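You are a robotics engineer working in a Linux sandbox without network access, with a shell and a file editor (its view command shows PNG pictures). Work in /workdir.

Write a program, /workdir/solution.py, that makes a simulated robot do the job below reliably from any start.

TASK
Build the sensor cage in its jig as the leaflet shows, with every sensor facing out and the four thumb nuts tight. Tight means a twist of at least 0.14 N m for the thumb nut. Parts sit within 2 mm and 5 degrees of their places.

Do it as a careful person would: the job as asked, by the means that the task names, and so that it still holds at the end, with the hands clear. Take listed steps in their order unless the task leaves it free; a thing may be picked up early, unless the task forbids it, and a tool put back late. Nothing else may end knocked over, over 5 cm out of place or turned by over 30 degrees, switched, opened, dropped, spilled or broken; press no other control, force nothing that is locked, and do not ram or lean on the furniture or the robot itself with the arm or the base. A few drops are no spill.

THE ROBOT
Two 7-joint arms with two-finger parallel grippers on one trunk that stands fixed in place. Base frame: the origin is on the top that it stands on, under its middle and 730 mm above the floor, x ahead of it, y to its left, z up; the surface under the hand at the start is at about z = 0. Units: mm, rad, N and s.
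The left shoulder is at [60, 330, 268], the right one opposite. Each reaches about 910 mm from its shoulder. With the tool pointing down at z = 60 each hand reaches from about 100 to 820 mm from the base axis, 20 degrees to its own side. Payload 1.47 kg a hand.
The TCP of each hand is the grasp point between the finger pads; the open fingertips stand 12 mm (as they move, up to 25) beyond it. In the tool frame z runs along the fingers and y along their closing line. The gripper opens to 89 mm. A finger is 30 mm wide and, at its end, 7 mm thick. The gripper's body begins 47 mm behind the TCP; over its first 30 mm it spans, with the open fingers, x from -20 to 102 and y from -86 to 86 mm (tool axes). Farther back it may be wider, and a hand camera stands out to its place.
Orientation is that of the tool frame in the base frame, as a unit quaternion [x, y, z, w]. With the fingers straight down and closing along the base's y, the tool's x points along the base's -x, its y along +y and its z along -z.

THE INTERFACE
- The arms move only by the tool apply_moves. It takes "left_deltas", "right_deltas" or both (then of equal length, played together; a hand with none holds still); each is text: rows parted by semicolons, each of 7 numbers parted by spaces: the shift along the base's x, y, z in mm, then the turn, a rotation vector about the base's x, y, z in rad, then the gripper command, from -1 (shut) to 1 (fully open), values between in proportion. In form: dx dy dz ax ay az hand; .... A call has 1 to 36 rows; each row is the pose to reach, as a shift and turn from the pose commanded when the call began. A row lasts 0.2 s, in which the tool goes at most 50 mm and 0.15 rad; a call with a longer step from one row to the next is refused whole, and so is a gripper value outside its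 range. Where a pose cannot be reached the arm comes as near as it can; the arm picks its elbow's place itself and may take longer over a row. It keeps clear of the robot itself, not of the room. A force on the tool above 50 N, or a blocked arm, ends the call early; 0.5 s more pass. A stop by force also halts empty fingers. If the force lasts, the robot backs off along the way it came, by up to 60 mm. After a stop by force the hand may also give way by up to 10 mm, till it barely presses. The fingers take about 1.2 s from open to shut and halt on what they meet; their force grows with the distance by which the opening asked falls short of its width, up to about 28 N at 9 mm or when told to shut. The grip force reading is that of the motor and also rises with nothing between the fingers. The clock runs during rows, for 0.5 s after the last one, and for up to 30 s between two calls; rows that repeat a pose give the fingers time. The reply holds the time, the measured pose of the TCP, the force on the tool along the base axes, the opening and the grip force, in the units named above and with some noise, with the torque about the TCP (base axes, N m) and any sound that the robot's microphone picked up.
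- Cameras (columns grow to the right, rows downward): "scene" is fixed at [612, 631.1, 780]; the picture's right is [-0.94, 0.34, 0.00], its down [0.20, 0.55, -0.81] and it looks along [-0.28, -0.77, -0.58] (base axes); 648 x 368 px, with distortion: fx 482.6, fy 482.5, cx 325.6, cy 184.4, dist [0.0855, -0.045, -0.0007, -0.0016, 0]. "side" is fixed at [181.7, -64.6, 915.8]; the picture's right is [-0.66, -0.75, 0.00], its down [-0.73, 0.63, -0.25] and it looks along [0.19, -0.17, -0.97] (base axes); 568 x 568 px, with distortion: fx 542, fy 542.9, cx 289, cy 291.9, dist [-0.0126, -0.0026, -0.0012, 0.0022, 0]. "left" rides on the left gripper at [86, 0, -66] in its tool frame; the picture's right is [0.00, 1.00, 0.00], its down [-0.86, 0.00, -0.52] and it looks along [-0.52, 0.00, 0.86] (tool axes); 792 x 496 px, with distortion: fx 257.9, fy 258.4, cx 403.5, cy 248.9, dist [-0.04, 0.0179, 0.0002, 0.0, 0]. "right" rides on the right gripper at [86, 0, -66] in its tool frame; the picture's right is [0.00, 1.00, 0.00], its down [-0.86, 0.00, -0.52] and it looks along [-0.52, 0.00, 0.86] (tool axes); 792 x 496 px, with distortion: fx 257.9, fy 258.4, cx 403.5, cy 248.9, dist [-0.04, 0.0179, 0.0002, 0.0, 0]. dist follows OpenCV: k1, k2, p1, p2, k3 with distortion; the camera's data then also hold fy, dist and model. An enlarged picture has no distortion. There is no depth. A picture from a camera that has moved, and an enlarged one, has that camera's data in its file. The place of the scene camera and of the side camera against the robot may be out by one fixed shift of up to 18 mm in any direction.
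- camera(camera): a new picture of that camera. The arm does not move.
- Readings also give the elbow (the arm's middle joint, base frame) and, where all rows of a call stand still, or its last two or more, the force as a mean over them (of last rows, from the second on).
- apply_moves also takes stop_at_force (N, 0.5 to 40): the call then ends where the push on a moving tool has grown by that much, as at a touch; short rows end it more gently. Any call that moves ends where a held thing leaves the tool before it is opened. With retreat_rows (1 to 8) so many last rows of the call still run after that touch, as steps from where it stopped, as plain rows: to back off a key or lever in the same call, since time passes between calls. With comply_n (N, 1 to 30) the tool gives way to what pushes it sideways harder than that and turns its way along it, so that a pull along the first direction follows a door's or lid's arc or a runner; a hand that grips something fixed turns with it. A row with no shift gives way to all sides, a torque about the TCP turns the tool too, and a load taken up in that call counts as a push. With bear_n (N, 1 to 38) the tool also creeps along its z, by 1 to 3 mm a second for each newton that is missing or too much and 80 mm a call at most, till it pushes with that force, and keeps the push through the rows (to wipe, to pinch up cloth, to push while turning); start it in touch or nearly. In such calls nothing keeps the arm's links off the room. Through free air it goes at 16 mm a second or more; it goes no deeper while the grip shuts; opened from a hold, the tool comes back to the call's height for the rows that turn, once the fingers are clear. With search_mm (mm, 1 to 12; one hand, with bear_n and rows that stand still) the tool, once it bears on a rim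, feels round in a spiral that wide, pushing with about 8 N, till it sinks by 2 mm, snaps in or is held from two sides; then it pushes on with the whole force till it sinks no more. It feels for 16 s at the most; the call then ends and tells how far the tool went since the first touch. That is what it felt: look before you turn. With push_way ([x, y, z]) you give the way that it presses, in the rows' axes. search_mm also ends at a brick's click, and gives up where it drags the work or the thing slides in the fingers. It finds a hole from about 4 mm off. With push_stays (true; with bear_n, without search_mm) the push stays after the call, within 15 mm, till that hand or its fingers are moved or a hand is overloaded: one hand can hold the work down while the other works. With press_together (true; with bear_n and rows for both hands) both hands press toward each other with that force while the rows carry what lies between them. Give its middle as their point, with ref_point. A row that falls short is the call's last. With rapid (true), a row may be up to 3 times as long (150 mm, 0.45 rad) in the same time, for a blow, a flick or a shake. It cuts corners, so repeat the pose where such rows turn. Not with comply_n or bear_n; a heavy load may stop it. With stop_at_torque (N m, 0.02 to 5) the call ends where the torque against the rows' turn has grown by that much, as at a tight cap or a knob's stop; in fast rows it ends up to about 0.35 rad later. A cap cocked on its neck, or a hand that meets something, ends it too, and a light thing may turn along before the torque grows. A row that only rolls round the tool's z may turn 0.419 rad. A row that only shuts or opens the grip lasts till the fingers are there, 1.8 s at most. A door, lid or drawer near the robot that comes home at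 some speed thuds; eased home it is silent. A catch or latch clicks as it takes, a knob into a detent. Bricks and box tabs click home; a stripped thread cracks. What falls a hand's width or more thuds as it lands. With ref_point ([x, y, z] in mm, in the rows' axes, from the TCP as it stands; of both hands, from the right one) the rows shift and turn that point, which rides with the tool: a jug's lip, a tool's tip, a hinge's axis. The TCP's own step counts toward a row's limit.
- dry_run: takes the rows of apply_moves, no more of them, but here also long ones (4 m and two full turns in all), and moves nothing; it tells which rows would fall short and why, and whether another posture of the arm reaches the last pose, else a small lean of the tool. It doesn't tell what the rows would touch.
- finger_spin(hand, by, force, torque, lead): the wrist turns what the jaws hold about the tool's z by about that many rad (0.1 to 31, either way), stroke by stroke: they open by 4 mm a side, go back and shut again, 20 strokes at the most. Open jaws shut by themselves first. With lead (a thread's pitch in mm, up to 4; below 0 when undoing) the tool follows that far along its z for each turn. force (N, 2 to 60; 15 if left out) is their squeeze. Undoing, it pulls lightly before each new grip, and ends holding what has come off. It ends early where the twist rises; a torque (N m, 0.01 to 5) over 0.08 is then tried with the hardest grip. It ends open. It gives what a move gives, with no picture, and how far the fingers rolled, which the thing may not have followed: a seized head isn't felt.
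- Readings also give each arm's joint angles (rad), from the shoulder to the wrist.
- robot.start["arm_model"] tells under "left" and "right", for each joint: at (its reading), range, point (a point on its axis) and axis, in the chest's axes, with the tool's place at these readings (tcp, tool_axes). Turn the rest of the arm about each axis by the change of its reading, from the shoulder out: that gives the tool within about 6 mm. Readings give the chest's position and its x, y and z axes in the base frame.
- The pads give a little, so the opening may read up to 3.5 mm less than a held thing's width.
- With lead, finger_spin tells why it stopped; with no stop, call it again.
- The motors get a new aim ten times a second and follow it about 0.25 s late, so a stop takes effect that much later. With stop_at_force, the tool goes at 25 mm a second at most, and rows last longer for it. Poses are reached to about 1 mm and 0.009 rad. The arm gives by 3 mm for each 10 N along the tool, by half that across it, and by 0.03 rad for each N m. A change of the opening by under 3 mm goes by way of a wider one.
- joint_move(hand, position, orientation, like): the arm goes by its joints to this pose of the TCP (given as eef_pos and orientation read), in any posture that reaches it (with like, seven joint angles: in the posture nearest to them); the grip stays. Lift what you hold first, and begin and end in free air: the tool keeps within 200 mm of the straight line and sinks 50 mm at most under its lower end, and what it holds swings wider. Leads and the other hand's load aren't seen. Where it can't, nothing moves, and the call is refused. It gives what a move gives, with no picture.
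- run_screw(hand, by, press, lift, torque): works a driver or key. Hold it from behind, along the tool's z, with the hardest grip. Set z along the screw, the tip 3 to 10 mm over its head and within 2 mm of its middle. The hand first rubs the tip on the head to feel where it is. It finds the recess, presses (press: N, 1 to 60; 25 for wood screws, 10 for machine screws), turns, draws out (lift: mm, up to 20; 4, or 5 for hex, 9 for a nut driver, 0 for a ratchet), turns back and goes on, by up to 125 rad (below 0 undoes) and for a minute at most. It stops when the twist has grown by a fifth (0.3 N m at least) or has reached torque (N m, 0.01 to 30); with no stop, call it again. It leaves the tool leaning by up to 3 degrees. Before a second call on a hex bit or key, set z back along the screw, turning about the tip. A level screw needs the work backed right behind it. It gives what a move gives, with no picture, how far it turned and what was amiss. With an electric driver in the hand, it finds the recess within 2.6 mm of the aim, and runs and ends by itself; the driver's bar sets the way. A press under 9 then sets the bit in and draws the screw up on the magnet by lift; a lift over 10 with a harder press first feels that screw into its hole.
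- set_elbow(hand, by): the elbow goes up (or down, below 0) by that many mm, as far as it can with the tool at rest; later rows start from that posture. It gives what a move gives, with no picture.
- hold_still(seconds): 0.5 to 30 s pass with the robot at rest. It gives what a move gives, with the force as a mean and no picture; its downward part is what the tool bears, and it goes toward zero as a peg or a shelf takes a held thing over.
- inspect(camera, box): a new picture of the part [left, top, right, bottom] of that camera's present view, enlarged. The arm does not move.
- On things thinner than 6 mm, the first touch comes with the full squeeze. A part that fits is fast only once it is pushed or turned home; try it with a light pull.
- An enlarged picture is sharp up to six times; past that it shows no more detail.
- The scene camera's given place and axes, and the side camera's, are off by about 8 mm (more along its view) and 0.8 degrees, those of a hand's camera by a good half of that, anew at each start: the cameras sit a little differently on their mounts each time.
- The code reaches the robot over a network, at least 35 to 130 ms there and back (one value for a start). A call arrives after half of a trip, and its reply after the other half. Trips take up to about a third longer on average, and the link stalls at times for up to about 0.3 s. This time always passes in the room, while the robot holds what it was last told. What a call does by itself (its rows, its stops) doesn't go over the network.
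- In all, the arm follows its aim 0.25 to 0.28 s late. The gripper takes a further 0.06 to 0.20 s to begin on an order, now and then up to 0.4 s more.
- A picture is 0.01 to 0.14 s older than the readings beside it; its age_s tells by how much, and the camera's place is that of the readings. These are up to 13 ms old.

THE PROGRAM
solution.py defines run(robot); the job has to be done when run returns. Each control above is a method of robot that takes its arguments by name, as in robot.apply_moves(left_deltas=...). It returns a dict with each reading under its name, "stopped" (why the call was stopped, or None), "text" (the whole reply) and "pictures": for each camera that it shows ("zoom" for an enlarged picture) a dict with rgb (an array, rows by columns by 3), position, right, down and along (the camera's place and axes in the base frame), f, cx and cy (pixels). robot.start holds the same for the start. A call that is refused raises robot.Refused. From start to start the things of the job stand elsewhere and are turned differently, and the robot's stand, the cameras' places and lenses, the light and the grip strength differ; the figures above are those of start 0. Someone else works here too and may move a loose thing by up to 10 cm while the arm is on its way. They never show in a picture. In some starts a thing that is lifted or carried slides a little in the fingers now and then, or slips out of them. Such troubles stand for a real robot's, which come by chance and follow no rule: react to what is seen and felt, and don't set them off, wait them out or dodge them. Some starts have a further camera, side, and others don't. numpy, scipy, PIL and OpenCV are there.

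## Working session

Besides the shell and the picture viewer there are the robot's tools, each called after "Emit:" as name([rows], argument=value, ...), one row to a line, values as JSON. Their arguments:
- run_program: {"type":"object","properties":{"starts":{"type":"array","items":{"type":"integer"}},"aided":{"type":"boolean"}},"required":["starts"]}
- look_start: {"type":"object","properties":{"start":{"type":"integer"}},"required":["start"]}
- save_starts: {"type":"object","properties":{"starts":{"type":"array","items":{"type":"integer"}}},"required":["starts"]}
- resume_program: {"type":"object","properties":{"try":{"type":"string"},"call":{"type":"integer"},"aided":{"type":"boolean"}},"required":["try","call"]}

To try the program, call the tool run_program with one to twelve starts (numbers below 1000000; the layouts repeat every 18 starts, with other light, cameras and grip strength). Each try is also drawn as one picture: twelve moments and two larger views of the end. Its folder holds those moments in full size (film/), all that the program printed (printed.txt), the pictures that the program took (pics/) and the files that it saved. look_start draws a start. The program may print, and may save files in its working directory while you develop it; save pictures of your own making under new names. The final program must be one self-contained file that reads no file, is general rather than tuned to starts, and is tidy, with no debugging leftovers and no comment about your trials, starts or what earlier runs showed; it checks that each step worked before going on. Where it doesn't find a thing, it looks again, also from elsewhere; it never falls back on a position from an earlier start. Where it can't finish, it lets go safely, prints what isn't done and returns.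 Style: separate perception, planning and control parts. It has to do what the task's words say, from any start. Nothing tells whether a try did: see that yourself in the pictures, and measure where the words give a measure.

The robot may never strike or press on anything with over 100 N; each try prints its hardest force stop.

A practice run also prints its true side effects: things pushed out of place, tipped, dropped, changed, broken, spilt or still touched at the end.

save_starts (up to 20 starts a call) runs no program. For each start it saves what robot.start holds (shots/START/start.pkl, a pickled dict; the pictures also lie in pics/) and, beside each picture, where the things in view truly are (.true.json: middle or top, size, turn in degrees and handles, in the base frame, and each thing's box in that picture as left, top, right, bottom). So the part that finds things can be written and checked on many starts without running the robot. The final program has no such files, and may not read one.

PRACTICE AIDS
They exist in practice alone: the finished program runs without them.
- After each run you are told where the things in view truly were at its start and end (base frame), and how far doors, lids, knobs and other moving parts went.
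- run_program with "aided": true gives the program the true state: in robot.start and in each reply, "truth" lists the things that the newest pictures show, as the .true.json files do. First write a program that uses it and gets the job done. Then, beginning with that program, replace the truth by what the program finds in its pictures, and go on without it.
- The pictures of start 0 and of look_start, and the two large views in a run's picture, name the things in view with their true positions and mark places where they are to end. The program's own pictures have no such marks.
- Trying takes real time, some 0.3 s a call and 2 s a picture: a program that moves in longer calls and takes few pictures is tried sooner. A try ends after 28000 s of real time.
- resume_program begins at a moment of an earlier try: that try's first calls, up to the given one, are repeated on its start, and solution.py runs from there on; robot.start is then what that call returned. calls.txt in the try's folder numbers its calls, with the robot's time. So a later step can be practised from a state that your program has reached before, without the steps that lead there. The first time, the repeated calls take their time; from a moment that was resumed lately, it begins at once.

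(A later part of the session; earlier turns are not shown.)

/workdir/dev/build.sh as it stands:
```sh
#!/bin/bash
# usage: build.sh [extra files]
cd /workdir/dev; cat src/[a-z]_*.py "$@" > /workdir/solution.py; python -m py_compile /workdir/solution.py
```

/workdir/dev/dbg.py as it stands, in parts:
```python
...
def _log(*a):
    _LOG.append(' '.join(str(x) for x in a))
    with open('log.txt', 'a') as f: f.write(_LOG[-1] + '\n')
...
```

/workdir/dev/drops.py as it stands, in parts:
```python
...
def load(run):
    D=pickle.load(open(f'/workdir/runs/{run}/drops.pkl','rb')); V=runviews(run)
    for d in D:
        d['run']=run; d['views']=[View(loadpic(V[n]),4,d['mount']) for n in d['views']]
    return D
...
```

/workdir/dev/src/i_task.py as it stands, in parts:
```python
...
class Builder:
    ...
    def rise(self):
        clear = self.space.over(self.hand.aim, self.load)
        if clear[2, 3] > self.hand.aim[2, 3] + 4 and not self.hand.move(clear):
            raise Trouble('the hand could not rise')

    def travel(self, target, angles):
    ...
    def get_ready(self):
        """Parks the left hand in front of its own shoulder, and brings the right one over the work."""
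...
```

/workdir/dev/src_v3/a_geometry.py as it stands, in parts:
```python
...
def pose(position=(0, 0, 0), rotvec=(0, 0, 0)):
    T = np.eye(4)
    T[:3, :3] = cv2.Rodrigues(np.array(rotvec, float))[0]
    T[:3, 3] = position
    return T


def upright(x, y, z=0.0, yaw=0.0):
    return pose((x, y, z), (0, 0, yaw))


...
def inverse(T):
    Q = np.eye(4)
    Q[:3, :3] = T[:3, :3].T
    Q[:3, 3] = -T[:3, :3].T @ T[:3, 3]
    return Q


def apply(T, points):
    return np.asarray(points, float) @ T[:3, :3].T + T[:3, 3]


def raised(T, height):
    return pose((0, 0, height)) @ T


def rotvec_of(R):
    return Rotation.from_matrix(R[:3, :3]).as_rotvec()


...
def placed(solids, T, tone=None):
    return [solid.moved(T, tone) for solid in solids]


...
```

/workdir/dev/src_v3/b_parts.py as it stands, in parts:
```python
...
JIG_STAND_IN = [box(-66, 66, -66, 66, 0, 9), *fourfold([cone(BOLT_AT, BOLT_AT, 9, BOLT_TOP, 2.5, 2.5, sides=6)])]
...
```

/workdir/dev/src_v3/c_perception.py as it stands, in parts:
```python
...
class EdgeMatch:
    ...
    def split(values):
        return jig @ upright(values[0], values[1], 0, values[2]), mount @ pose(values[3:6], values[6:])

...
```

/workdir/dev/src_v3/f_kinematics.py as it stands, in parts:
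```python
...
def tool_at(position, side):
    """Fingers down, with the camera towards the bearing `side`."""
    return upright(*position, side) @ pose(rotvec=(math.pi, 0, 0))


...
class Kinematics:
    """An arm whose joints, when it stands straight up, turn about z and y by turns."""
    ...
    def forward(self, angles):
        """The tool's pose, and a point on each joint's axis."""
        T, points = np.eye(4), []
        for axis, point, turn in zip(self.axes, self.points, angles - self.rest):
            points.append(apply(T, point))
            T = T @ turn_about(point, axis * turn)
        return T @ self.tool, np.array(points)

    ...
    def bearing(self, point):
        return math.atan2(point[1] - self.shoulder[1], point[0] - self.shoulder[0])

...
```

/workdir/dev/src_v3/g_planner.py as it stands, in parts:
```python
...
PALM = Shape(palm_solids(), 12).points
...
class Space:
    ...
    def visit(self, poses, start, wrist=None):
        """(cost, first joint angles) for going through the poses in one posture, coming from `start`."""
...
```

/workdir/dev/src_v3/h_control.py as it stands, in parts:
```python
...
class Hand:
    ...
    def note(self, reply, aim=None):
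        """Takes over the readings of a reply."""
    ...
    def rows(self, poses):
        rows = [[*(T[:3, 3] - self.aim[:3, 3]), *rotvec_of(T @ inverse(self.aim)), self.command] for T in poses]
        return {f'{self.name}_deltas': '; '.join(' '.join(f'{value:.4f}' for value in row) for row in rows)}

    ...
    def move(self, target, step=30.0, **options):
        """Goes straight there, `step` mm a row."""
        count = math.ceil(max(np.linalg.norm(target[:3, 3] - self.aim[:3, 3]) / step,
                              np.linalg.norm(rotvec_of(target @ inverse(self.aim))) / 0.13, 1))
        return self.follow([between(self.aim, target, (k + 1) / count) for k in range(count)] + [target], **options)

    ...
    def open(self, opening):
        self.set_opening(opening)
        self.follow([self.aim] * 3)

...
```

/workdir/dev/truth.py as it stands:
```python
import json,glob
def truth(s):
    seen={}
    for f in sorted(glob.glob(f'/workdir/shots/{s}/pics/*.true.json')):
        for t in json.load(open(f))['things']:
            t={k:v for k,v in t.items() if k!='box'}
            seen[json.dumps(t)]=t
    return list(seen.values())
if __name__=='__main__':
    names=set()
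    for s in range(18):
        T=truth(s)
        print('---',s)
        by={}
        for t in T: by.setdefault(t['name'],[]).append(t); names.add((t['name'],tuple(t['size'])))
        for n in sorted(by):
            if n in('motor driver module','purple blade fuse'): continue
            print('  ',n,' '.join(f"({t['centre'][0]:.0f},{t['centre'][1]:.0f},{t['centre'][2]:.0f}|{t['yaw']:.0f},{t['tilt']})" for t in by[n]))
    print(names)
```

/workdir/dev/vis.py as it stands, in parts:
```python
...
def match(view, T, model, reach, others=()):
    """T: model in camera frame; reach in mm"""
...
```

```bash
cd /workdir/dev && for a in "236 241" "256 260" "282 286" "308 312" "352 357" "372 376" "426 431" "446 450"; do ./lg 019_start131 $a | grep "apply\|HOLD" | cut -c1-170; echo; done; sed -n '480,484p' ../runs/019_start134/calls.txt; ./lg 019_start139 290 318 | grep -v "joint" | cut -c1-170
```

```text
237 512s apply pick>approach [447.5 -313.8 57.1] F [0.1 -0.2 0.5] T [-0.03 0.04 0.] w 87.0 0.0 el -328 
238 515s apply pick>approach sf6 [449.2 -314.4 19.7] F [-0.8 -1.2 1.3] T [0.09 0.04 -0.01] w 87.0 0.6 el -334 stopped in row 11 F
239 517s apply pick [450.8 -313.3 22.7] F [-1.2 0.75 7.29] T [0.42 0.17 0.03] w 79.1 27.3 el -334 
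240 519s apply pick sf15 [449. -314. 39.5] F [-0.6 -0.6 0.3] T [0.01 0. 0.02] w 79.1 27.6 el -333 
241 521s apply pick>rise [448.3 -314.8 166.7] F [-0.1 -0.1 0.3] T [0.02 -0.01 -0.01] w 79.1 27.9 el -318 

257 577s apply pick>approach [477.4 -97.1 56.7] F [0.5 0.8 0.1] T [-0.02 0.06 0.01] w 82.5 0.1 el -259 
258 580s apply pick>approach sf6 [477.1 -96.9 16.9] F [0.5 -0.2 -0.5] T [0. -0.01 -0.02] w 82.5 0.2 el -247 
259 581s apply pick [483.1 -93.1 28.6] F [-1.01 -0.69 5.08] T [0.31 -0.25 -0.01] w 17.0 3.2 el -247 stopped in row 1 (right hand): the held thing left the tool
260 584s apply pick>release [482.8 -93.5 28.7] F [0.04 0.01 0.18] T [0. 0.01 0.] w 81.8 0.0 el -247 

283 667s apply pick>approach [491.6 -85.4 54.7] F [0.9 -0.4 -0.2] T [-0.03 -0.01 -0.01] w 87.2 0.1 el -259 
284 670s apply pick>approach sf6 [492. -85.1 15.3] F [-0.7 1.5 -0.2] T [0.04 -0.01 0.02] w 87.2 0.1 el -248 
285 673s apply pick [497.2 -82.9 27.4] F [-0.23 -0.74 13.72] T [-0.16 0.13 0.01] w 24.4 27.9 el -250 
286 676s apply pick>release [497.2 -82.8 27.4] F [-0.04 0. 0.08] T [-0.03 0. -0.01] w 87.0 0.2 el -250 

309 769s apply pick>approach [475.1 -105.1 55.] F [0.8 0.2 -0.1] T [-0.02 0.02 -0.02] w 86.6 0.0 el -281 
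310 772s apply pick>approach sf6 [476. -104.9 15.] F [-0.4 0.5 0.1] T [0.01 -0.01 0.02] w 86.6 0.0 el -272 
311 775s apply pick [479.3 -99.3 27.1] F [-1.73 -0.42 15.62] T [-0.04 -0.11 0.08] w 24.7 26.9 el -274 
312 778s apply pick>release [479.2 -99.4 26.6] F [0.05 -0.11 0.21] T [0. -0.03 -0.03] w 87.3 0.1 el -273 

353 914s apply pick>approach [483.7 -90.3 58.9] F [-0.7 0.1 0.2] T [-0.01 -0.01 -0.01] w 81.7 0.0 el -251 
354 916s apply pick>approach sf6 [492.4 -98.8 20.7] F [0.1 0.3 -0.6] T [0.01 -0.02 0.02] w 81.7 0.0 el -240 
355 918s apply pick [493.2 -97.4 22.8] F [-0.06 0.07 2.71] T [0.12 -0.06 -0.02] w 69.9 27.7 el -240 
356 920s apply pick sf15 [492.8 -98.3 40.1] F [0.3 -0.4 -0.3] T [-0.03 -0.01 0.06] w 69.9 26.9 el -244 
357 922s apply pick>rise [492.3 -98.3 169.6] F [0.6 -0.5 -0.1] T [0.01 0.01 -0.03] w 69.9 26.9 el -283 

373 978s apply pick>approach [513.1 -237.4 57.5] F [-0.7 0.3 1.1] T [0. -0.03 -0.02] w 82.4 0.0 el -304 
374 981s apply pick>approach sf6 [513.7 -237.1 18.3] F [0.6 -0.3 -0.3] T [0.01 0. -0.03] w 82.4 0.0 el -301 
375 984s apply pick [522.1 -236.5 28.7] F [1.29 -0.17 10.54] T [-0.01 -0.07 -0.03] w 6.0 27.3 el -297 
376 987s apply pick>release [522.3 -236.6 28.9] F [-0.13 -0.06 0.06] T [0. 0. -0.02] w 82.7 0.0 el -302 

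427 1184s apply pick>approach [536.2 -236.1 58.] F [0.7 0. 0.7] T [-0.03 0. -0.02] w 86.9 0.1 el -281 
428 1187s apply pick>approach sf6 [547.1 -235.8 19.5] F [-0.1 -0.2 -0.6] T [0.01 -0.02 0.01] w 86.9 0.1 el -297 
429 1189s apply pick [547.4 -235.9 20.3] F [-0.02 0.05 1.56] T [-0.07 0.04 -0.01] w 78.8 27.7 el -297 
430 1191s apply pick sf15 [546.8 -235.9 39.8] F [-0.7 -0.6 0.1] T [0. -0.02 -0.01] w 78.8 27.4 el -301 
431 1193s apply pick>rise [546.8 -235.9 168.2] F [0.2 -0.1 0.6] T [-0.01 -0.02 0.] w 78.8 27.2 el -319 

447 1249s apply pick>approach [464.7 -90. 56.6] F [0.1 -0.5 0.5] T [-0.01 0.01 0.] w 87.4 0.1 el -287 
448 1252s apply pick>approach sf6 [458. -80.5 18.5] F [-0.1 0.6 1.1] T [-0.02 0. -0.01] w 87.4 0.0 el -281 
449 1255s apply pick [460.3 -83.9 28.5] F [-4.72 -4.85 17.67] T [-0.02 0.02 -0.02] w 7.8 28.2 el -280 stopped in row 3 (right hand): the held thing left the tool
450 1257s apply pick>release [460.3 -83.8 28.3] F [-0.17 0.21 0.68] T [-0.01 0.01 -0.07] w 87.2 0.0 el -280 

480 1378.2 s inspect
481 1379.7 s apply_moves
482 1381.2 s apply_moves
483 1382.4 s apply_moves
484 1384.4 s apply_moves
 LOCATE 45 slip ring panel [288, 290] [237.06 -350.58 102.71] yaw -179.2 z [0. -0. 1.] moved [1.16 0.13 -1.04] [0.11 0.04 0.1] sup 0.65
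=== STEP thumb nut fitted []
291 599s apply examine>travel>rise [246.9 -356.2 195.4] F [0.2 -0.1 0.2] T [-0.01 0.01 0.02] w 37.6 0.0 el -278 
 LOCATE 46 thumb nut [293, 295] [426.7 -223.72 6.85] yaw -6.4 z [0.01 0.03 1.] moved [2.8 -1.01 -3.15] [-1.53 0.32 -6.42] sup 0.86
 PLAN 2.6 0.43 [426.7 -223.72 28.35] yaw -118.9 up [-0. 0.] w 19.3 [0. 0. 7.5] [0.13 -0.25 0.14 2.42 0.04 0.97 2.32] 13s
297 623s apply pick>approach sf8 [425.6 -223.2 78.3] F [0.5 0.1 0.] T [-0.01 -0.02 -0.03] w 28.6 0.1 el -314 
 FIT [298] moved [-0.31 0.05 0.25] [0.73 0.4 -0.] sup 0.99
 FIT 47 [293, 295, 298] moved [-0.01 0.29 -0.27] [0.96 -0.13 -0.] sup 0.85
299 624s apply pick>approach [426. -223.3 67.9] F [-0.5 0.6 0.3] T [-0.01 -0.01 -0.01] w 28.6 0.0 el -314 
300 627s apply pick>approach sf6 [426.6 -223.2 28.4] F [-0.9 -0.1 -0.6] T [-0.01 -0.02 0.01] w 28.6 0.2 el -310 
301 629s apply pick [426.6 -223.2 28.3] F [-0.01 -0.27 -0.11] T [0.04 0.01 -0.01] w 19.4 28.3 el -310 
302 631s apply pick sf15 [425.9 -223.7 48.3] F [0.5 0.4 0.2] T [-0.03 0.01 -0.02] w 19.4 27.8 el -313 
303 633s apply pick>rise [427.1 -223.8 189.2] F [0.2 -0.3 -0.3] T [0. 0.02 -0.02] w 19.4 27.6 el -326 
 HOLD 48 moved [-0.27 0.1 0.3] [0.01 -0.18 0.01] sup 0.96 far 0.5 
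 DELIVER 2.09 seat 3 [280.41 -394.2 88.5] z [0. 0. 1.] tool [280.54 -394.07 116.22] yaw -134.3 up [-0.04 -0.04] [-0.32 -0.88 0.03 2.84 0.03 1.18 2.03] off [0. 0. 0.] [-0.
 HOLD 49 moved [-0.24 0.09 0.3] [0.01 -0.13 -0.01] sup 1.00 far 0.4 
307 637s apply deliver>insert>enter [280.3 -394.1 189.8] F [-0.04 0.17 -0.19] T [0.02 -0.04 0.01] w 19.4 28.3 el -266 
308 640s apply deliver>insert>enter sf8 [280.7 -393.5 129.5] F [1. 0.1 -0.8] T [-0.02 -0.01 0.02] w 19.4 27.8 el -275 
309 641s apply deliver>insert>enter [280.6 -394.5 128.3] F [-1. -0.1 -0.7] T [0.01 0.01 -0.03] w 19.4 28.1 el -277 
310 644s apply deliver>insert>enter sf5 [280.7 -393.4 120.6] F [0. -0.2 1.4] T [0.04 0.03 -0.01] w 19.4 28.1 el -274 stopped in row 14 F
311 646s apply deliver>insert>push_home [280.6 -394.2 120.7] F [-0.4 -0.3 -0.3] T [-0.03 -0.01 0.02] w 19.4 27.9 el -254 
312 648s apply release [280.6 -394.2 120.6] F [-0.42 0.14 0.06] T [0.02 -0.01 0.01] w 29.2 0.0 el -253 
313 649s apply release [280.5 -393.5 171.4] F [0. 0.7 0.6] T [0. 0. 0.03] w 29.2 0.0 el -241 
=== STEP thumb nut fitted []
314 651s apply examine>travel>rise [281.1 -392.6 189.6] F [1.3 1. 0.4] T [0.02 0.01 0.03] w 29.2 0.1 el -241 
 LOCATE 50 thumb nut [316, 318] [280.42 -394.18 98.78] yaw 127.0 z [-0.01 0.03 1.] moved [0.01 0.02 4.28] [-1.47 -0.63 -8.64] sup 0.95
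```

```bash
cd /workdir/dev && python m.py 1 0.8 ../runs/019_start131/fit028.jpg ../runs/019_start131/fit034.jpg ../runs/019_start131/fit043.jpg && cat m.py | head -20
```

```text
#!/usr/bin/env python3
# usage: m.py cols scale files...
import sys,cv2,numpy as np,os
cols=int(sys.argv[1]); sc=float(sys.argv[2]); T=[]
for f in sys.argv[3:]:
    im=cv2.imread(f)
    if sc!=1: im=cv2.resize(im,None,fx=sc,fy=sc,interpolation=cv2.INTER_AREA)
    cv2.putText(im,os.path.basename(f)[:-4],(5,16),0,0.5,(0,255,255),1)
    T.append(im)
h=max(t.shape[0] for t in T); w=max(t.shape[1] for t in T)
T=[np.pad(t,((0,h-t.shape[0]),(0,w-t.shape[1]),(0,0))) for t in T]
while len(T)%cols: T.append(np.zeros_like(T[0]))
cv2.imwrite('/workdir/dev/v.png',np.vstack([np.hstack(T[i:i+cols]) for i in range(0,len(T),cols)]))
```

View /workdir/dev/v.png

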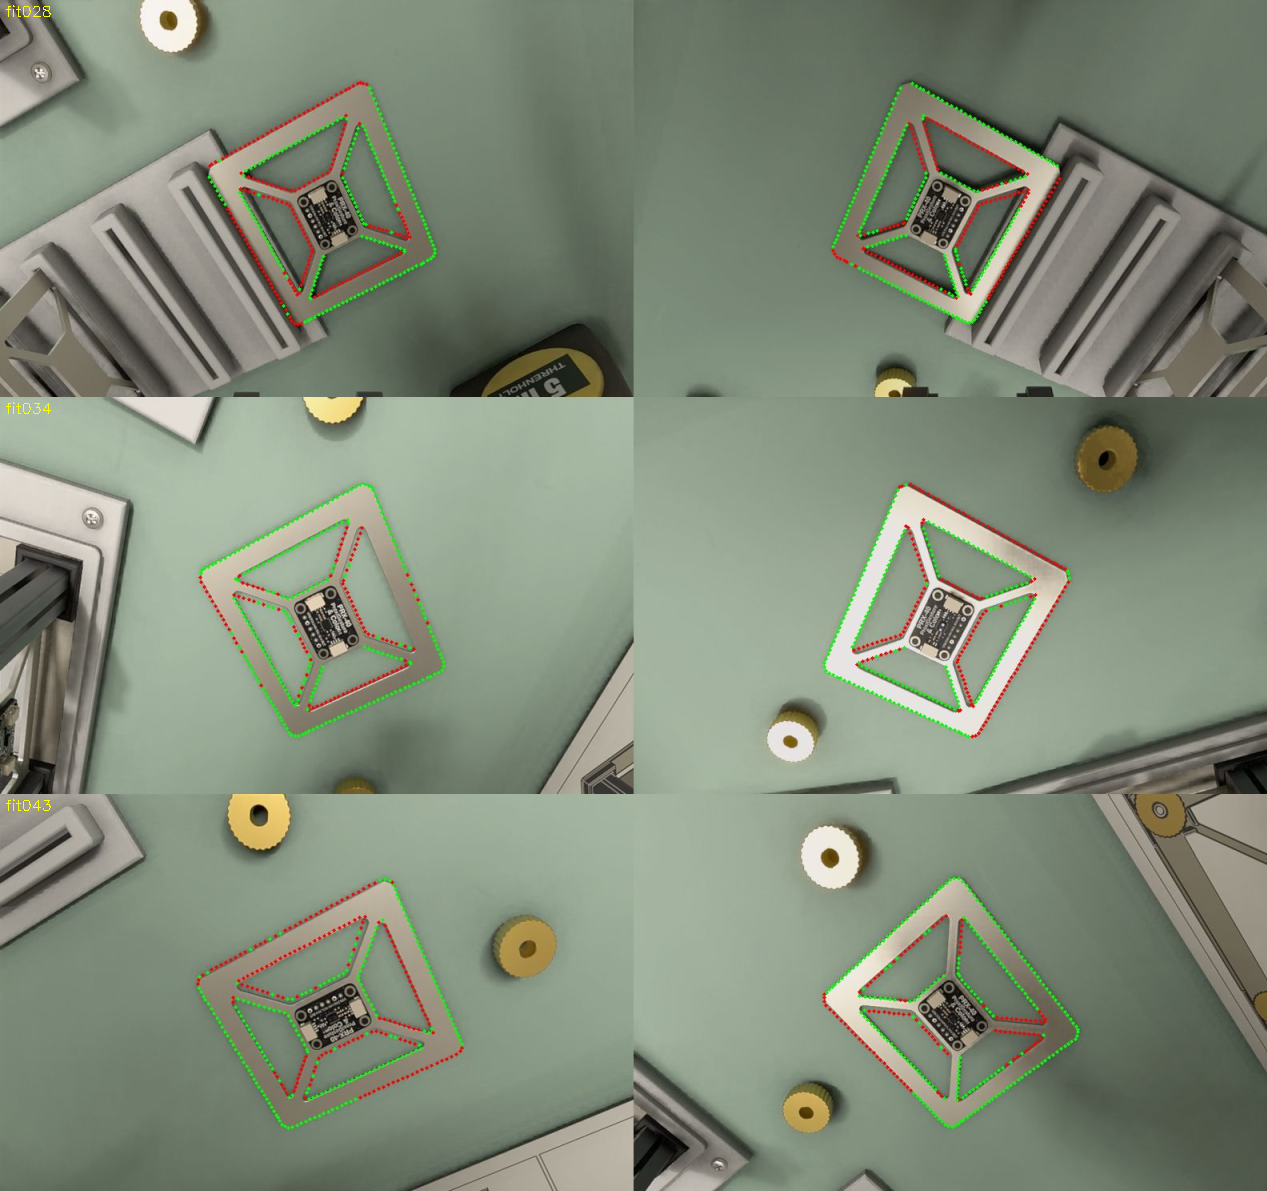

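```bash
cd /workdir/dev && grep -n "HOLD 44\|did not shut" ../runs/019_start139/log.txt | cut -c1-80; ./lg 019_start139 274 289 | grep -v joint | cut -c1-170; ./lg 019_start139 330 356 | grep -v "joint\|SIGHT" | cut -c1-170 | head -24; grep -h -i "sound\|heard" ../runs/019*/log.txt | sed -E 's/.*el -?[0-9]+//' | sort | uniq -c | sort -rn | head; cat > t15.py <<'EOF'
import re,glob,numpy as np
J={s:(336,-150) for s in range(18)}
J.update({0:(336,-250),8:(336,-350),10:(336,-350),11:(286,-300),12:(286,-300),13:(236,-350),17:(336,-250)})
import sys
for f in sorted(glob.glob(f'/workdir/runs/{sys.argv[1]}*/log.txt')):
    s=int(f.split('start')[1].split('/')[0]); jy=J[s%18][1]; rows=[]
    for l in open(f):
        m=re.match(r'(\d+) \d+s (\w+) (\S+).* el (-?\d+)',l)
        if m: rows.append((int(m[4])-jy,int(m[1]),m[2],m[3][-22:]))
    print(s,s%18,*sorted(rows)[:3])
EOF
python t15.py 019
```

```text
374:   HOLD 44 moved [ 3.43 -0.15  8.77] [ 0.19 -0.25 -0.02] sup 0.57 far 9.8 US
463:   TROUBLE pick the fingers did not shut on it
 HOLD 44 moved [3.43 -0.15 8.77] [0.19 -0.25 -0.02] sup 0.57 far 9.8 USED
277 572s apply deliver>insert>rise [234.3 -349.7 175.7] F [-0.7 0. -0.8] T [0.03 0.02 0.] w 21.6 28.0 el -274 
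278 573s apply deliver>insert>enter [233.8 -348.9 176.6] F [0.8 0.5 -1.6] T [-0.03 0.02 -0.01] w 21.6 27.9 el -269 
279 575s apply deliver>insert>enter sf8 [232.9 -349.8 146.4] F [0.4 0.9 -0.4] T [0.02 -0.01 -0.02] w 21.6 28.5 el -274 
280 576s apply deliver>insert>enter [232.9 -349.7 145.] F [-0.1 0.1 -1.1] T [0. -0.01 0.01] w 21.6 27.6 el -274 
281 579s apply deliver>insert>enter sf5 [233.8 -350.2 140.] F [-0.1 1. -0.2] T [-0.01 -0.05 0.] w 21.6 27.3 el -277 stopped in row 11 F
282 580s apply deliver>insert>enter [233.7 -350.1 145.2] F [0. 0.6 -0.8] T [-0.02 0.02 -0.02] w 21.6 27.3 el -274 
283 584s apply deliver>insert>enter sf5 [233.8 -349.1 135.6] F [-0.3 -0.5 -0.8] T [0.02 -0.03 -0.04] w 21.6 27.4 el -275 
284 586s apply deliver>insert>push_home sf10 [233.7 -349.4 130.9] F [-0.5 0.9 0.6] T [0.08 -0.01 -0.06] w 21.6 28.1 el -278 stopped in row 9 F
285 588s apply release [233.7 -349.4 130.9] F [-0.1 0.02 0.06] T [-0.01 0.04 0.01] w 37.6 0.2 el -278 
286 589s apply release [247.5 -356.4 179.1] F [-0.2 -0.3 0.] T [-0.02 -0.02 0.] w 37.6 0.0 el -277 
=== STEP slip ring panel fitted []
 LOCATE 52 thumb nut [331, 333] [280.37 -393.17 93.56] yaw -0.0 z [-0. -0. 1.] moved [-0.04 1.04 -0.94] [-0. -0.17 89.34] sup 0.85
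=== STEP thumb nut fitted [3]
 LOCATE 53 thumb nut [335, 337] [366.19 -350.24 6.35] yaw -0.0 z [0.01 0. 1.] moved [0.28 0.47 -3.65] [-0.18 0.38 0.] sup 0.95
 PLAN 2.34 0.47 [366.19 -350.24 27.84] yaw -112.5 up [0. -0.] w 19.3 [0. 0. 7.5] [-0.21 -0.53 0.13 2.64 0.08 1.03 1.83] 10s
339 858s apply pick>approach sf8 [367. -349.8 78.8] F [-0.9 0.3 -0.9] T [-0.01 0.02 0.] w 29.1 0.1 el -317 
 FIT [340] moved [-0.09 -0.13 0.48] [0.41 0.76 -0.] sup 0.94
 FIT 54 [335, 337, 340] moved [0.02 0.02 0.04] [-0.01 0.36 -0.] sup 0.94
341 859s apply pick>approach [366.4 -349.5 68.7] F [0.3 -0.8 0.2] T [-0.02 0.02 -0.04] w 29.1 0.1 el -316 
342 862s apply pick>approach sf6 [366.2 -350.3 27.4] F [0.4 -0.1 1.] T [0. 0. 0.02] w 29.1 0.1 el -327 
343 864s apply pick [366.3 -350.3 27.4] F [-0.25 -0.05 -0.15] T [-0.04 0. 0.02] w 0.0 20.7 el -327 
 TROUBLE pick the fingers did not shut on it
344 866s apply pick>release [366.3 -350.3 27.4] F [-0.03 0.09 -0.08] T [-0.02 -0.01 -0.02] w 28.9 0.0 el -327 
345 867s apply pick>release [365.4 -351.6 79.] F [-0.2 -0.2 -0.4] T [0.02 -0.05 0.] w 28.9 0.0 el -314 
346 869s apply hunt>hunt [366.8 -351.5 240.7] F [0.4 0.5 -0.2] T [-0.02 0.01 -0.03] w 28.9 0.0 el -293 
347 870s apply hunt>hunt [366.9 -351.4 240.6] F [0.11 -0.09 -0.07] T [-0.02 -0.03 0.03] w 4.1 0.0 el -293 
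      2     heard: thud
      1  [-0.51 -0.3   0.06  2.44  0.19  1.52  0.27]   heard: thud
126 0 (-117, 369, 'joint', 'examine>travel') (-114, 378, 'apply', 'pick>rise') (-113, 217, 'apply', 'deliver>insert>enter')
129 3 (-223, 338, 'apply', 'pick>rise') (-196, 466, 'apply', 'examine>travel>rise') (-195, 465, 'apply', 'tighten>release')
130 4 (-206, 364, 'apply', 'examine>travel>rise') (-199, 363, 'apply', 'tighten>release') (-199, 448, 'apply', 'examine>travel>rise')
131 5 (-188, 8, 'joint', 'look_round>ring>travel') (-185, 26, 'joint', 'easure_jig>ring>travel') (-184, 238, 'apply', 'pick>approach')
134 8 (-60, 581, 'apply', 'pick>rise') (-51, 574, 'joint', 'pick>approach>travel') (-48, 273, 'joint', 'look_round>ring>travel')
135 9 (-216, 269, 'apply', 'pick>rise') (-213, 273, 'apply', 'clear>ring>travel>rise') (-210, 272, 'apply', 'stand_clear>release')
136 10 (-40, 153, 'apply', 'pick>approach') (-40, 154, 'apply', 'pick') (-34, 155, 'apply', 'pick')
137 11 (-113, 43, 'apply', 'pick>rise') (-110, 387, 'joint', 'deliver>travel') (-109, 64, 'joint', 'pick>approach>travel')
138 12 (-116, 378, 'apply', 'pick>rise') (-106, 409, 'joint', 'examine>travel') (-105, 403, 'apply', 'tighten>release')
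139 13 (-180, 514, 'apply', 'examine>travel>rise') (-176, 513, 'apply', 'tighten>release') (-171, 511, 'finge', 'tighten')
141 15 (-227, 431, 'apply', 'examine>travel>rise') (-221, 294, 'apply', 'pick>rise') (-219, 430, 'apply', 'tighten>release')
143 17 (-113, 213, 'joint', 'deliver>travel') (-113, 215, 'apply', 'deliver>insert>enter') (-112, 219, 'apply', 'deliver>insert>enter')
```

```bash
cd /workdir/dev && cat > x6.py <<'EOF'
def _x(robot):
    b = Builder(robot); b.get_ready(); h = b.hand
    b.jig = upright(236, -350); b.space.middle = b.jig[:3, 3]
    b.space.things = placed(JIG_STAND_IN, b.jig)
    R = robot._r
    def dry(poses):
        r = R.dry_run(**h.rows(poses)); _log('DRY', {k: v for k, v in r.items() if k not in ('text', 'pictures')} if 0 else '', r['text'][:700].replace('\n', ' | '))
    h.open(29)
    for side in (1.6, -1.6):
        T = tool_at((192, -306, 190), b.arm.bearing((192, -306)) + side)
        c, q = b.space.visit([T], h.angles, -1); _log('side', side, c, q)
        try:
            b.travel(T, q)
        except Trouble: continue
        h.move(raised(T, -62)); _log('q', h.angles)
        for sign in (1, -1):
            dry([h.aim @ upright(0, 0, 0, sign * 0.15 * k) for k in range(1, 25)])
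        for sign in (1, -1):
            base = h.aim
            for k in range(1, 12):
                r = R.apply_moves(**h.rows([base @ upright(0, 0, 0, sign * 0.3 * k)] * 2)); want = base @ upright(0, 0, 0, sign * 0.3 * k)
                h.note(r, want); err = np.linalg.norm(rotvec_of(inverse(want) @ h.pose))
                _log('roll', sign * 0.3 * k, h.angles, 'el', r['right_elbow'], 'err', round(err, 3), h.pose[:3, 3], r['stopped'])
                if err > 0.06:
                    _log([k for k in r if not k.startswith(('left', 'right'))], [l for l in r['text'].split('\n') if not l.startswith(('left_', 'right_', 'chest', 'time'))]); h.aim = h.pose; break
            h.move(base)
        for by in (-5, -15, 20):
            r = R.set_elbow(hand='right', by=by); h.note(r, h.aim)
            _log('elbow', by, r['right_elbow'], h.angles, h.pose[:3, 3], r['time'], [l for l in r['text'].split('\n') if not l.startswith(('left_', 'right_', 'chest', 'time'))])
    b.rise()
    T = tool_at((300, -150, 190), 0.6); b.space.middle = np.array((336., -150, 0))
    b.travel(T, b.space.visit([T], h.angles, 1)[1])
    for by in (-2, -5, -15, 10, 30, -5):
        r = R.set_elbow(hand='right', by=by); h.note(r, h.aim)
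        _log('elbow', by, r['right_elbow'], h.angles, h.pose[:3, 3], r['time'], [l for l in r['text'].split('\n') if not l.startswith(('left_', 'right_', 'chest', 'time'))])
_run = _x
EOF
./build.sh dbg.py x6.py
```

```text
(no output)
```

Emit:
run_program(starts=[13])

```text
start 13: the program ran to its end; ended at 74 s after 44 calls; force stops 0; side effects: none; picture: runs/020_start13/film.png
truly, at the start (base frame, mm): corner post middle [220.0, -169.0, 46.0], turned -71.0 degrees; sensor panel middle [332.0, -472.0, 41.0], turned -96.0 degrees; corner post middle [235.0, -214.0, 46.0], turned -71.0 degrees; sensor panel middle [368.0, -476.0, 41.0], turned -96.0 degrees; corner post middle [269.0, -152.0, 46.0], turned -71.0 degrees; sensor panel middle [404.0, -480.0, 41.0], turned -96.0 degrees; corner post middle [284.0, -198.0, 46.0], turned -71.0 degrees; sensor panel middle [440.0, -484.0, 41.0], turned -96.0 degrees; slip ring panel middle [6.0, -526.0, 17.0], turned -130.0 degrees; thumb nut middle [366.0, -350.0, 6.0], turned -20.0 degrees; thumb nut middle [31.0, -238.0, 6.0], turned -100.0 degrees; thumb nut middle [427.0, -224.0, 6.0], turned 168.0 degrees; thumb nut middle [362.0, -188.0, 6.0], turned -126.0 degrees; panel rack middle [389.0, -478.0, 10.0], turned -96.0 degrees; tape measure middle [416.0, -635.0, 33.0], turned -170.0 degrees; cage leaflet middle [593.0, -338.0, 133.0], turned -91.0 degrees
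truly, at the end (base frame, mm): corner post middle [220.0, -169.0, 46.0], turned -71.0 degrees; sensor panel middle [332.0, -472.0, 41.0], turned -96.0 degrees; corner post middle [235.0, -214.0, 46.0], turned -71.0 degrees; sensor panel middle [368.0, -476.0, 41.0], turned -96.0 degrees; corner post middle [269.0, -152.0, 46.0], turned -71.0 degrees; sensor panel middle [404.0, -480.0, 41.0], turned -96.0 degrees; corner post middle [284.0, -198.0, 46.0], turned -71.0 degrees; sensor panel middle [440.0, -484.0, 41.0], turned -96.0 degrees; slip ring panel middle [6.0, -526.0, 17.0], turned -130.0 degrees; thumb nut middle [366.0, -350.0, 6.0], turned -20.0 degrees; thumb nut middle [31.0, -238.0, 6.0], turned -100.0 degrees; thumb nut middle [427.0, -224.0, 6.0], turned 168.0 degrees; thumb nut middle [362.0, -188.0, 6.0], turned -126.0 degrees; peg board middle [207.0, -198.0, 12.0], turned -71.0 degrees; motor driver module middle [307.0, -12.0, 21.0], turned 0.0 degrees; purple blade fuse middle [241.0, -12.0, 19.0], turned -90.0 degrees
real 35 s; cpu 2 troubles 1
```

```bash
cd /workdir/dev && sed -E 's/ +/ /g; s/\[ /[/g; s/ \]/]/g' ../runs/020_start13/log.txt | cut -c1-620 | tail -n +4
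```

```text
4 9s apply [342.8 -228.5 319.9] F [-0.16 -0.09 0.06] T [0.04 0.01 -0.01] w 29.0 0.0 el -327 
side 1.6 7.439991231599754 [0.92 -0.72 -0.41 2.72 2.85 -1.12 2.1]
5 11s joint travel [358.3 -363.8 280.] F [-0.1 -0.2 -0.2] T [-0.02 0.02 0.01] w 29.0 0.1 el -310 [-0.14 -0.62 0.02 2.44 0.02 1.32 2.51] 
6 16s joint travel [357.8 -363.5 280.] F [0.5 -0.1 -0.5] T [0.03 -0.01 -0.01] w 29.0 0.1 el -461 [1.49 -0.51 -1.17 2.03 2.66 -1.35 2.05] 
7 18s joint travel [192.2 -306.3 190.1] F [-0.4 0.6 0.1] T [-0.03 0.01 0.03] w 29.0 0.1 el -460 [0.87 -0.71 -0.39 2.72 2.87 -1.11 2.06] 
8 19s apply [191.6 -305.4 153.6] F [-0.2 -1. -0.4] T [-0.02 -0.02 0.] w 29.0 0.1 el -447 
q [0.87 -0.64 -0.41 2.79 2.85 -0.98 2.06]
DRY right hand would fall short: row 10, 11, 12, 13, 14, 15, 16, 17, 18, 19, 20, 21, 22, 23, 24 (row 10: joint 5, 7 at its end (1 is at the shoulder); short by 1.0 mm and 0.122 rad; another posture of the arm reaches the last pose)
DRY right hand would fall short: row 7, 8, 9, 10, 11, 12, 13, 14, 15, 16, 17, 18, 19, 20, 21, 22, 23, 24 (row 7: the arm would meet the robot's body; short by 0.0 mm and 0.175 rad; another posture of the arm reaches the last pose)
roll 0.3 [0.75 -0.62 -0.35 2.78 2.9 -0.96 2.27] el [-22.5, -428.7, 534.6] err 0.003 [191.5 -305.4 154.1] None
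roll 0.6 [0.65 -0.6 -0.29 2.78 2.94 -0.95 2.49] el [-30.2, -415.6, 537.0] err 0.004 [191.7 -306.2 154.] None
roll 0.8999999999999999 [0.54 -0.58 -0.22 2.78 2.99 -0.94 2.7] el [-32.6, -399.5, 542.7] err 0.002 [191.9 -306. 153.9] None
roll 1.2 [0.45 -0.57 -0.17 2.77 3.03 -0.93 2.94] el [-36.8, -386.7, 542.3] err 0.002 [192.2 -305.8 153.6] None
roll 1.5 [0.38 -0.56 -0.13 2.77 3.06 -0.93 3.07] el [-40.0, -379.9, 546.0] err 0.113 [192.5 -306.9 154.] None
['stopped', 'text', 'time', 'chest position', 'chest axes', 'pictures'] ['right hand out of reach, approached as far as the arm can: row 1 (row 1: joint 5, 7 at its end (1 is at the shoulder); short by 1.0 mm and 0.122 rad)', "right joints allow a turn about the tool's z of: [0.0, -2.094]"]
9 27s apply [191.7 -305.3 127.9] F [-1.3 -0.7 -0.4] T [0. 0.01 0.03] w 29.0 0.1 el -432 
roll -0.3 [0.96 -0.61 -0.5 2.84 2.78 -0.89 1.84] el [6.2, -451.3, 534.8] err 0.005 [191.8 -305.8 128.] None
roll -0.6 [1.05 -0.65 -0.55 2.85 2.73 -0.91 1.62] el [12.9, -467.0, 530.5] err 0.005 [191.6 -305.7 127.9] None
roll -0.8999999999999999 [1.55 -0.97 -0.79 2.92 2.44 -1.14 1.83] el [94.8, -551.1, 466.2] err 0.004 [191.7 -305.8 127.4] None
roll -1.2 [1.55 -0.96 -0.79 2.91 2.44 -1.13 1.84] el [94.2, -552.3, 461.7] err 0.3 [191.7 -305.7 127.5] None
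['stopped', 'text', 'time', 'chest position', 'chest axes', 'pictures'] ["right hand out of reach, approached as far as the arm can: row 1 (row 1: the arm would meet the robot's body; short by 1.0 mm and 0.297 rad)", "right joints allow a turn about the tool's z of: [2.269, 0.0]"]
10 34s apply [193. -307.5 128.4] F [-0.7 -0.5 -0.2] T [0. 0.02 0.] w 29.0 0.0 el -499 
elbow -5 [40.3, -501.8, 509.1] [1.26 -0.76 -0.67 2.87 2.61 -0.98 2.42] [192.8 -307.5 128.3] 34.4 []
elbow -15 [56.1, -521.0, 496.9] [1.37 -0.83 -0.72 2.88 2.54 -1.03 2.54] [192.7 -307.6 128.3] 35.4 []
elbow 20 [35.0, -500.1, 510.0] [1.24 -0.74 -0.65 2.87 2.62 -0.98 2.4] [192.9 -307.6 128.4] 36.4 []
side -1.6 6.629843288513305 [0.92 -0.72 -0.41 2.72 2.84 -1.12 -0.98]
11 38s apply travel>rise [193.1 -308.1 164.6] F [0.5 0.4 0.3] T [-0.03 0. 0.01] w 29.0 0.0 el -512 
12 39s joint travel [260.5 -310.7 215.1] F [0.3 -0.7 -0.2] T [0. 0.01 -0.01] w 29.0 0.2 el -485 [1.26 -0.65 -0.79 2.48 2.71 -1.19 2.28] 
13 43s joint travel [258.9 -312.4 235.3] F [1.1 0.1 0.5] T [0. 0. -0.01] w 29.0 0.0 el -482 [1.17 -0.65 -0.72 2.44 2.76 -1.22 -0.98] 
-- joint_move REFUSED travel it found no way there; nothing moved [192. -306. 190.] [0.92 -0.72 -0.41 2.72 2.84 -1.12 -0.98]
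14 48s joint travel [358. -364.1 280.7] F [0.9 0.2 0.2] T [-0.02 0.04 0.02] w 29.0 0.0 el -459 [1.49 -0.51 -1.18 2.03 2.66 -1.35 2.31] 
-- joint_move REFUSED travel it found no way there; nothing moved [192. -306. 190.] [0.92 -0.72 -0.41 2.72 2.84 -1.12 -0.98]
15 52s joint travel [358.3 -363.9 279.8] F [0. -0.4 0.1] T [0.02 -0.01 0.01] w 29.0 0.0 el -469 [1.54 -0.56 -1.18 2.03 2.62 -1.38 -0.98] 
-- joint_move REFUSED travel it found no way there; nothing moved [192. -306. 190.] [0.92 -0.72 -0.41 2.72 2.84 -1.12 -0.98]
16 57s joint travel [358.4 -364.6 280.3] F [0.5 1.4 -0.4] T [0. 0.03 -0.01] w 29.0 0.1 el -454 [1.5 -0.5 -1.19 2.02 2.67 -1.35 2.31] 
17 62s joint travel [358. -364. 280.] F [0.7 -0.1 -0.5] T [-0.04 -0.02 -0.01] w 29.0 0.1 el -471 [1.54 -0.57 -1.18 2.03 2.62 -1.38 -0.97] 
-- joint_move REFUSED travel it found no way there; nothing moved [192. -306. 190.] [0.92 -0.72 -0.41 2.72 2.84 -1.12 -0.98]
 TROUBLE travel the arm found no way there
18 63s joint travel [335.6 -150. 280.2] F [-0.2 -0.4 0.] T [0. 0.02 0.01] w 29.0 0.1 el -345 [2.3 -0.24 -1.5 1.89 2.88 -1.28 -0.9] 
19 67s joint travel [336. -150.9 280.4] F [0.7 0.7 0.1] T [0. 0.04 -0.01] w 29.0 0.2 el -319 [0.11 -0.55 0.37 2.36 0.2 1.31 -0.23] 
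20 68s joint travel [300. -150.1 189.9] F [0.3 0.1 0.6] T [-0.01 0.04 -0.04] w 29.0 0.1 el -326 [0.14 -0.62 0.46 2.65 0.3 1.08 -0.22] 
elbow -2 [-71.7, -326.5, 535.0] [0.14 -0.62 0.46 2.65 0.3 1.08 -0.22] [300.1 -149.9 190.] 69.4 []
elbow -5 [-71.7, -326.5, 535.0] [0.14 -0.62 0.46 2.65 0.3 1.08 -0.22] [300.1 -149.9 190.] 70.3 []
elbow -15 [-88.0, -296.3, 523.1] [-0.02 -0.68 0.6 2.64 0.41 1.11 -0.32] [300.3 -149.9 190.2] 71.4 []
elbow 10 [-77.8, -316.9, 528.5] [0.08 -0.64 0.52 2.65 0.34 1.09 -0.26] [300.2 -150. 189.9] 72.4 []
elbow 30 [-68.0, -336.1, 536.4] [0.2 -0.61 0.41 2.65 0.27 1.07 -0.19] [300.1 -149.8 189.9] 73.4 ['right hand out of reach, approached as far as the arm can: row 1']
elbow -5 [-68.0, -336.1, 536.4] [0.2 -0.61 0.41 2.65 0.27 1.07 -0.19] [300.2 -149.8 190.] 74.3 []
```

```bash
cd /workdir/dev && cat fake.py | head -40; cat > t16.py <<'EOF'
from lib import *
import re
start=pickle.load(open(sorted(glob.glob('/workdir/shots/*/start.pkl'))[0],'rb'))
K=Kinematics(start,'right')
ok,bad=[],[]
for f in sorted(glob.glob('/workdir/runs/0[12]*/log.txt')):
    for l in open(f):
        if 'joint_move REFUSED' in l:
            a=re.findall(r'\[([^\]]*)\]',l)
            if len(a)>=2 and len(a[-1].split())==7: bad.append(tuple(map(float,a[-1].split())))
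        elif re.match(r'\d+ \d+s joint',l):
            a=[x for x in re.findall(r'\[([^\]]*)\]',l) if len(x.split())==7]
            if a: ok.append(tuple(map(float,a[0].split())))
ok,bad=np.array(sorted(set(ok))),np.array(sorted(set(bad)))
print(len(ok),len(bad))
def dist(q,lo,hi):
    T,P=K.forward(q); pts=apply(T,PALM)-K.shoulder
    ax=np.array([-math.sin(q[0]),math.cos(q[0]),0]); t=np.clip(pts@ax,lo,hi)
    return np.linalg.norm(pts-t[:,None]*ax,axis=1).min()
near=ok[[dist(q,-90,90)<130 for q in ok]]
for lo,hi in ((0,0),(-50,50),(-70,70),(-90,90),(-70,0),(0,70)):
    print(lo,hi,'ok',np.sort([dist(q,lo,hi) for q in near])[:8].round(),'bad',np.array([dist(q,lo,hi) for q in bad]).round())
for q in bad: print(q,K.forward(q)[0][:3,3].round())
EOF
python t16.py
```

```text
# offline check of planning over all layouts, from the true places
from lib import *
class R:
    Refused=RuntimeError
def builder(s):
    R.start=pickle.load(open(f'/workdir/shots/{s}/start.pkl','rb'))
    b=Builder(R); b.jig=upright(*JIGS[s]); b.space.middle=b.jig[:3,3]
    T=truth(s)
    for k in b.kinds:
        h={'corner post':38,'sensor panel':35,'slip ring panel':17,'thumb nut':6}[k.name]
        b.loose[k]=[upright(t['centre'][0],t['centre'][1],t['centre'][2]-h,math.radians(t['yaw'])) for t in T if t['name']==k.name]
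    b.spots=[(0,tuple(b.jig[:3,3]+(140,0,0)))]
    b.hand.angles=np.array([0,-.5,0,2.6,0,1,0])
    return b
if __name__=='__main__':
  for s in map(int,sys.argv[1:]):
    b=builder(s); t0=time.time(); out=[]
    for k in b.kinds:
        out.append('|')
        while b.loose[k]:
            part=b.loose[k].pop(0); P=b.planner(k,part)
            c,p=P.plan(part,b.hand.angles)
            if p is None: out.append(f'FAIL{part[:2,3]}'); continue
            d=P.delivery(p.part,p.tool,p.pinch,p.angles)
            e=P.easiest(part,b.hand.angles)
            n=len(b.space.looks(drawn_back(e.tool,BACK_OFF),e.angles,k.look_turn))
            a0,a1=p.angles,d.angles; load=k.bounds(inverse(p.tool)@p.part)
            up=b.space.visit([b.space.over(p.tool,load)],a0)[1]
            h=len(next(b.space.routes(up if up is not None else a0,a1,load)))
            if d.seat is None: b.loose[k].insert(0,d.part)
            else: b.fitted[k][d.seat]=d.part
            out.append(f"{c:.1f}{'F'*int(a0[4]>2)}{'f'*int(a1[4]>2)}{'L'*round(tilt_of(p.tool)/.27)}{'h'*h}{'!'*(2-n)}{'S'*(d.seat is None)}{'j'*int(min(a0[1],a1[1])<-1.15)}")
            b.hand.angles=a1
    print(s,*out,f'{time.time()-t0:.0f}s',flush=True)
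4171 52
0 0 ok [67. 68. 69. 71. 78. 79. 79. 79.] bad [100.  70.  98. 107.  80. 287. 287. 287. 288. 291. 291. 291. 292.  75.  78. 118.  89.  62.  63. 348. 126. 169. 239. 506. 545.  89.  83.  83.  87.  77.  80.  81.  68.
 134. 158. 153. 137.  66. 144. 145. 139. 144. 254. 253. 252. 252. 252. 253. 252. 252. 239. 193.]
-50 50 ok [24. 32. 40. 42. 43. 46. 49. 50.] bad [ 53.  35.  55.  63.  36. 260. 260. 260. 260. 260. 260. 260. 261.  56.  35.  76.  45.  23.  23. 320. 121. 166. 239. 477. 515.  43.  41.  41.  52.  52.  47.  50.  40.
  85. 109. 108. 105.  38. 109. 110. 102. 105. 206. 205. 205. 205. 204. 205. 204. 204. 193. 175.]
-70 70 ok [13. 13. 27. 31. 33. 33. 40. 40.] bad [ 34.  27.  38.  47.  20. 251. 251. 251. 251. 250. 249. 249. 250.  54.  16.  59.  29.  21.  21. 311. 121. 166. 239. 466. 504.  29.  27.  26.  36.  36.  36.  46.  39.
  66.  90.  92.  90.  28.  92.  93.  86.  91. 188. 186. 186. 186. 186. 186. 186. 186. 174. 171.]
-90 90 ok [ 0.  8. 21. 24. 24. 32. 37. 37.] bad [ 16.  11.  23.  29.   4. 243. 243. 243. 243. 240. 239. 239. 240.  52.   5.  42.  19.  17.  18. 302. 121. 166. 239. 455. 493.  17.  21.  20.  25.  25.  33.  45.  39.
  47.  71.  76.  71.  27.  75.  76.  72.  78. 169. 168. 168. 167. 167. 167. 167. 167. 157. 170.]
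-70 0 ok [13. 13. 27. 31. 33. 33. 40. 40.] bad [100.  70.  98. 107.  80. 287. 287. 287. 288. 291. 291. 291. 292.  75.  78. 118.  89.  62.  63. 348. 126. 169. 239. 506. 545.  29.  27.  26.  36.  36.  36.  46.  39.
  66.  90.  92.  90.  28.  92.  93.  86.  91. 188. 186. 186. 186. 186. 186. 186. 186. 174. 171.]
0 70 ok [59. 60. 60. 67. 68. 69. 71. 75.] bad [ 34.  27.  38.  47.  20. 251. 251. 251. 251. 250. 249. 249. 250.  54.  16.  59.  29.  21.  21. 311. 121. 166. 239. 466. 504.  89.  83.  83.  87.  77.  80.  81.  68.
 134. 158. 153. 137.  66. 144. 145. 139. 144. 254. 253. 252. 252. 252. 253. 252. 252. 239. 193.]
[-2.43 -0.93  0.56  2.95  0.82  2.1  -2.32] [ 203. -422.  197.]
[-2.32 -0.87  0.55  2.82 -2.69 -1.15  0.72] [  98. -448.  169.]
[-2.28 -0.86  0.43  2.98  0.8   1.99 -2.7 ] [ 204. -421.  192.]
[-2.11 -1.15  0.46  2.96  0.85  2.   -2.56] [ 217. -420.  194.]
[-1.97 -0.59  0.75  2.73 -2.62 -1.22  2.51] [ 179. -397.  168.]
[-0.68 -0.44  0.45  2.4  -1.73 -0.21 -1.24] [ 555. -319.  350.]
[-0.68 -0.44  0.45  2.4  -1.73 -0.21  1.87] [ 555. -319.  350.]
[-0.68 -0.44  0.45  2.4  -1.73 -0.21  1.93] [ 555. -319.  350.]
[-0.68 -0.44  0.45  2.4  -1.73 -0.21  2.  ] [ 555. -319.  350.]
[-0.6  -0.45  0.57  2.4  -1.66 -0.2  -0.16] [ 551. -222.  343.]
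[-0.6  -0.45  0.57  2.4  -1.66 -0.2   0.75] [ 551. -222.  343.]
[-0.6  -0.45  0.57  2.4  -1.66 -0.2   1.53] [ 551. -222.  343.]
[-0.55 -0.46  0.57  2.4  -1.66 -0.2   1.21] [ 544. -198.  347.]
[-0.53 -0.69  0.35  2.78 -2.87 -1.03  1.18] [ 189. -316.  168.]
[-0.47 -0.67  0.35  2.77 -2.89 -1.02  0.46] [ 190. -313.  168.]
[-0.15 -1.53  0.9   2.81  0.91  1.73  2.38] [ 176. -141.  169.]
[-0.14 -0.82  0.35  2.82 -2.74 -0.9   0.23] [ 208. -243.  168.]
[-0.05 -0.85  0.55  2.81 -2.69 -1.13  2.09] [ 131. -222.  169.]
[-0.05 -0.84  0.55  2.81 -2.69 -1.12  2.1 ] [ 133. -221.  167.]
[ 0.   -0.42  0.48  2.39 -1.06  0.23 -1.27] [514. -74. 376.]
[ 0.09 -1.1   0.26  2.91  0.24  1.33  0.14] [ 239. -256.  188.]
[ 0.1  -0.9   0.16  2.77  0.15  1.26  0.14] [ 283. -259.  216.]
[ 0.13 -0.6   0.01  2.57  0.01  1.17  0.14] [ 357. -287.  231.]
[ 0.45  0.71  0.9   1.48 -0.58  1.23 -2.42] [341. 211. 169.]
[ 0.45  0.71  0.9   1.48 -0.58  1.23  1.07] [340. 211. 169.]
[ 0.62 -0.81 -0.59  2.71  2.69 -1.18 -0.03] [ 193. -395.  191.]
[ 0.62 -0.81 -0.58  2.71  2.69 -1.18 -2.37] [ 193. -395.  192.]
[ 0.63 -0.81 -0.59  2.71  2.69 -1.18 -2.37] [ 193. -394.  191.]
[ 0.63 -0.81 -0.59  2.71  2.69 -1.18 -1.59] [ 193. -394.  191.]
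[ 0.63 -0.81 -0.59  2.71  2.69 -1.18  1.56] [ 193. -394.  191.]
[ 0.72 -0.77 -0.46  2.72  2.8  -1.16 -1.05] [ 192. -349.  194.]
[ 0.92 -0.72 -0.41  2.72  2.84 -1.12 -0.98] [ 193. -308.  190.]
[ 0.95 -0.73 -0.42  2.73  2.83 -1.12 -2.39] [ 191. -307.  188.]
[ 0.98 -0.71 -0.82  2.44  2.66 -1.26 -0.03] [ 259. -390.  230.]
[ 0.99 -0.71 -0.83  2.44  2.66 -1.26 -1.59] [ 259. -389.  229.]
[ 0.99 -0.71 -0.82  2.44  2.66 -1.26 -2.37] [ 260. -388.  230.]
[ 0.99 -0.71 -0.82  2.44  2.66 -1.26  1.56] [ 260. -388.  230.]
[ 1.01 -0.76 -0.45  2.73  2.81 -1.14 -2.73] [ 190. -307.  190.]
[ 1.18 -0.66 -0.72  2.45  2.75 -1.23 -1.98] [ 257. -313.  235.]
[ 1.18 -0.66 -0.72  2.45  2.75 -1.22 -1.98] [ 258. -312.  234.]
[ 1.18 -0.66 -0.72  2.45  2.75 -1.22  1.54] [ 259. -312.  234.]
[ 1.22 -0.68 -0.74  2.45  2.73 -1.23 -2.71] [ 259. -312.  234.]
[ 1.54 -0.56 -1.17  2.03  2.62 -1.38 -1.55] [ 358. -362.  281.]
[ 1.54 -0.56 -1.17  2.03  2.62 -1.38 -1.46] [ 358. -362.  281.]
[ 1.54 -0.56 -1.17  2.03  2.62 -1.38 -1.4 ] [ 358. -362.  281.]
[ 1.54 -0.56 -1.17  2.03  2.62 -1.38 -1.39] [ 358. -362.  281.]
[ 1.54 -0.56 -1.17  2.03  2.62 -1.38 -1.32] [ 358. -362.  281.]
[ 1.54 -0.56 -1.17  2.03  2.62 -1.38 -0.67] [ 358. -362.  281.]
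[ 1.54 -0.56 -1.17  2.03  2.62 -1.38 -0.56] [ 358. -362.  281.]
[ 1.54 -0.56 -1.17  2.03  2.62 -1.38 -0.51] [ 358. -362.  281.]
[ 1.54 -0.56 -1.17  2.03  2.62 -1.38  1.56] [ 358. -362.  281.]
[ 2.32 -0.87 -0.35  2.66 -0.28  1.33 -0.21] [-13. -91. 238.]
```

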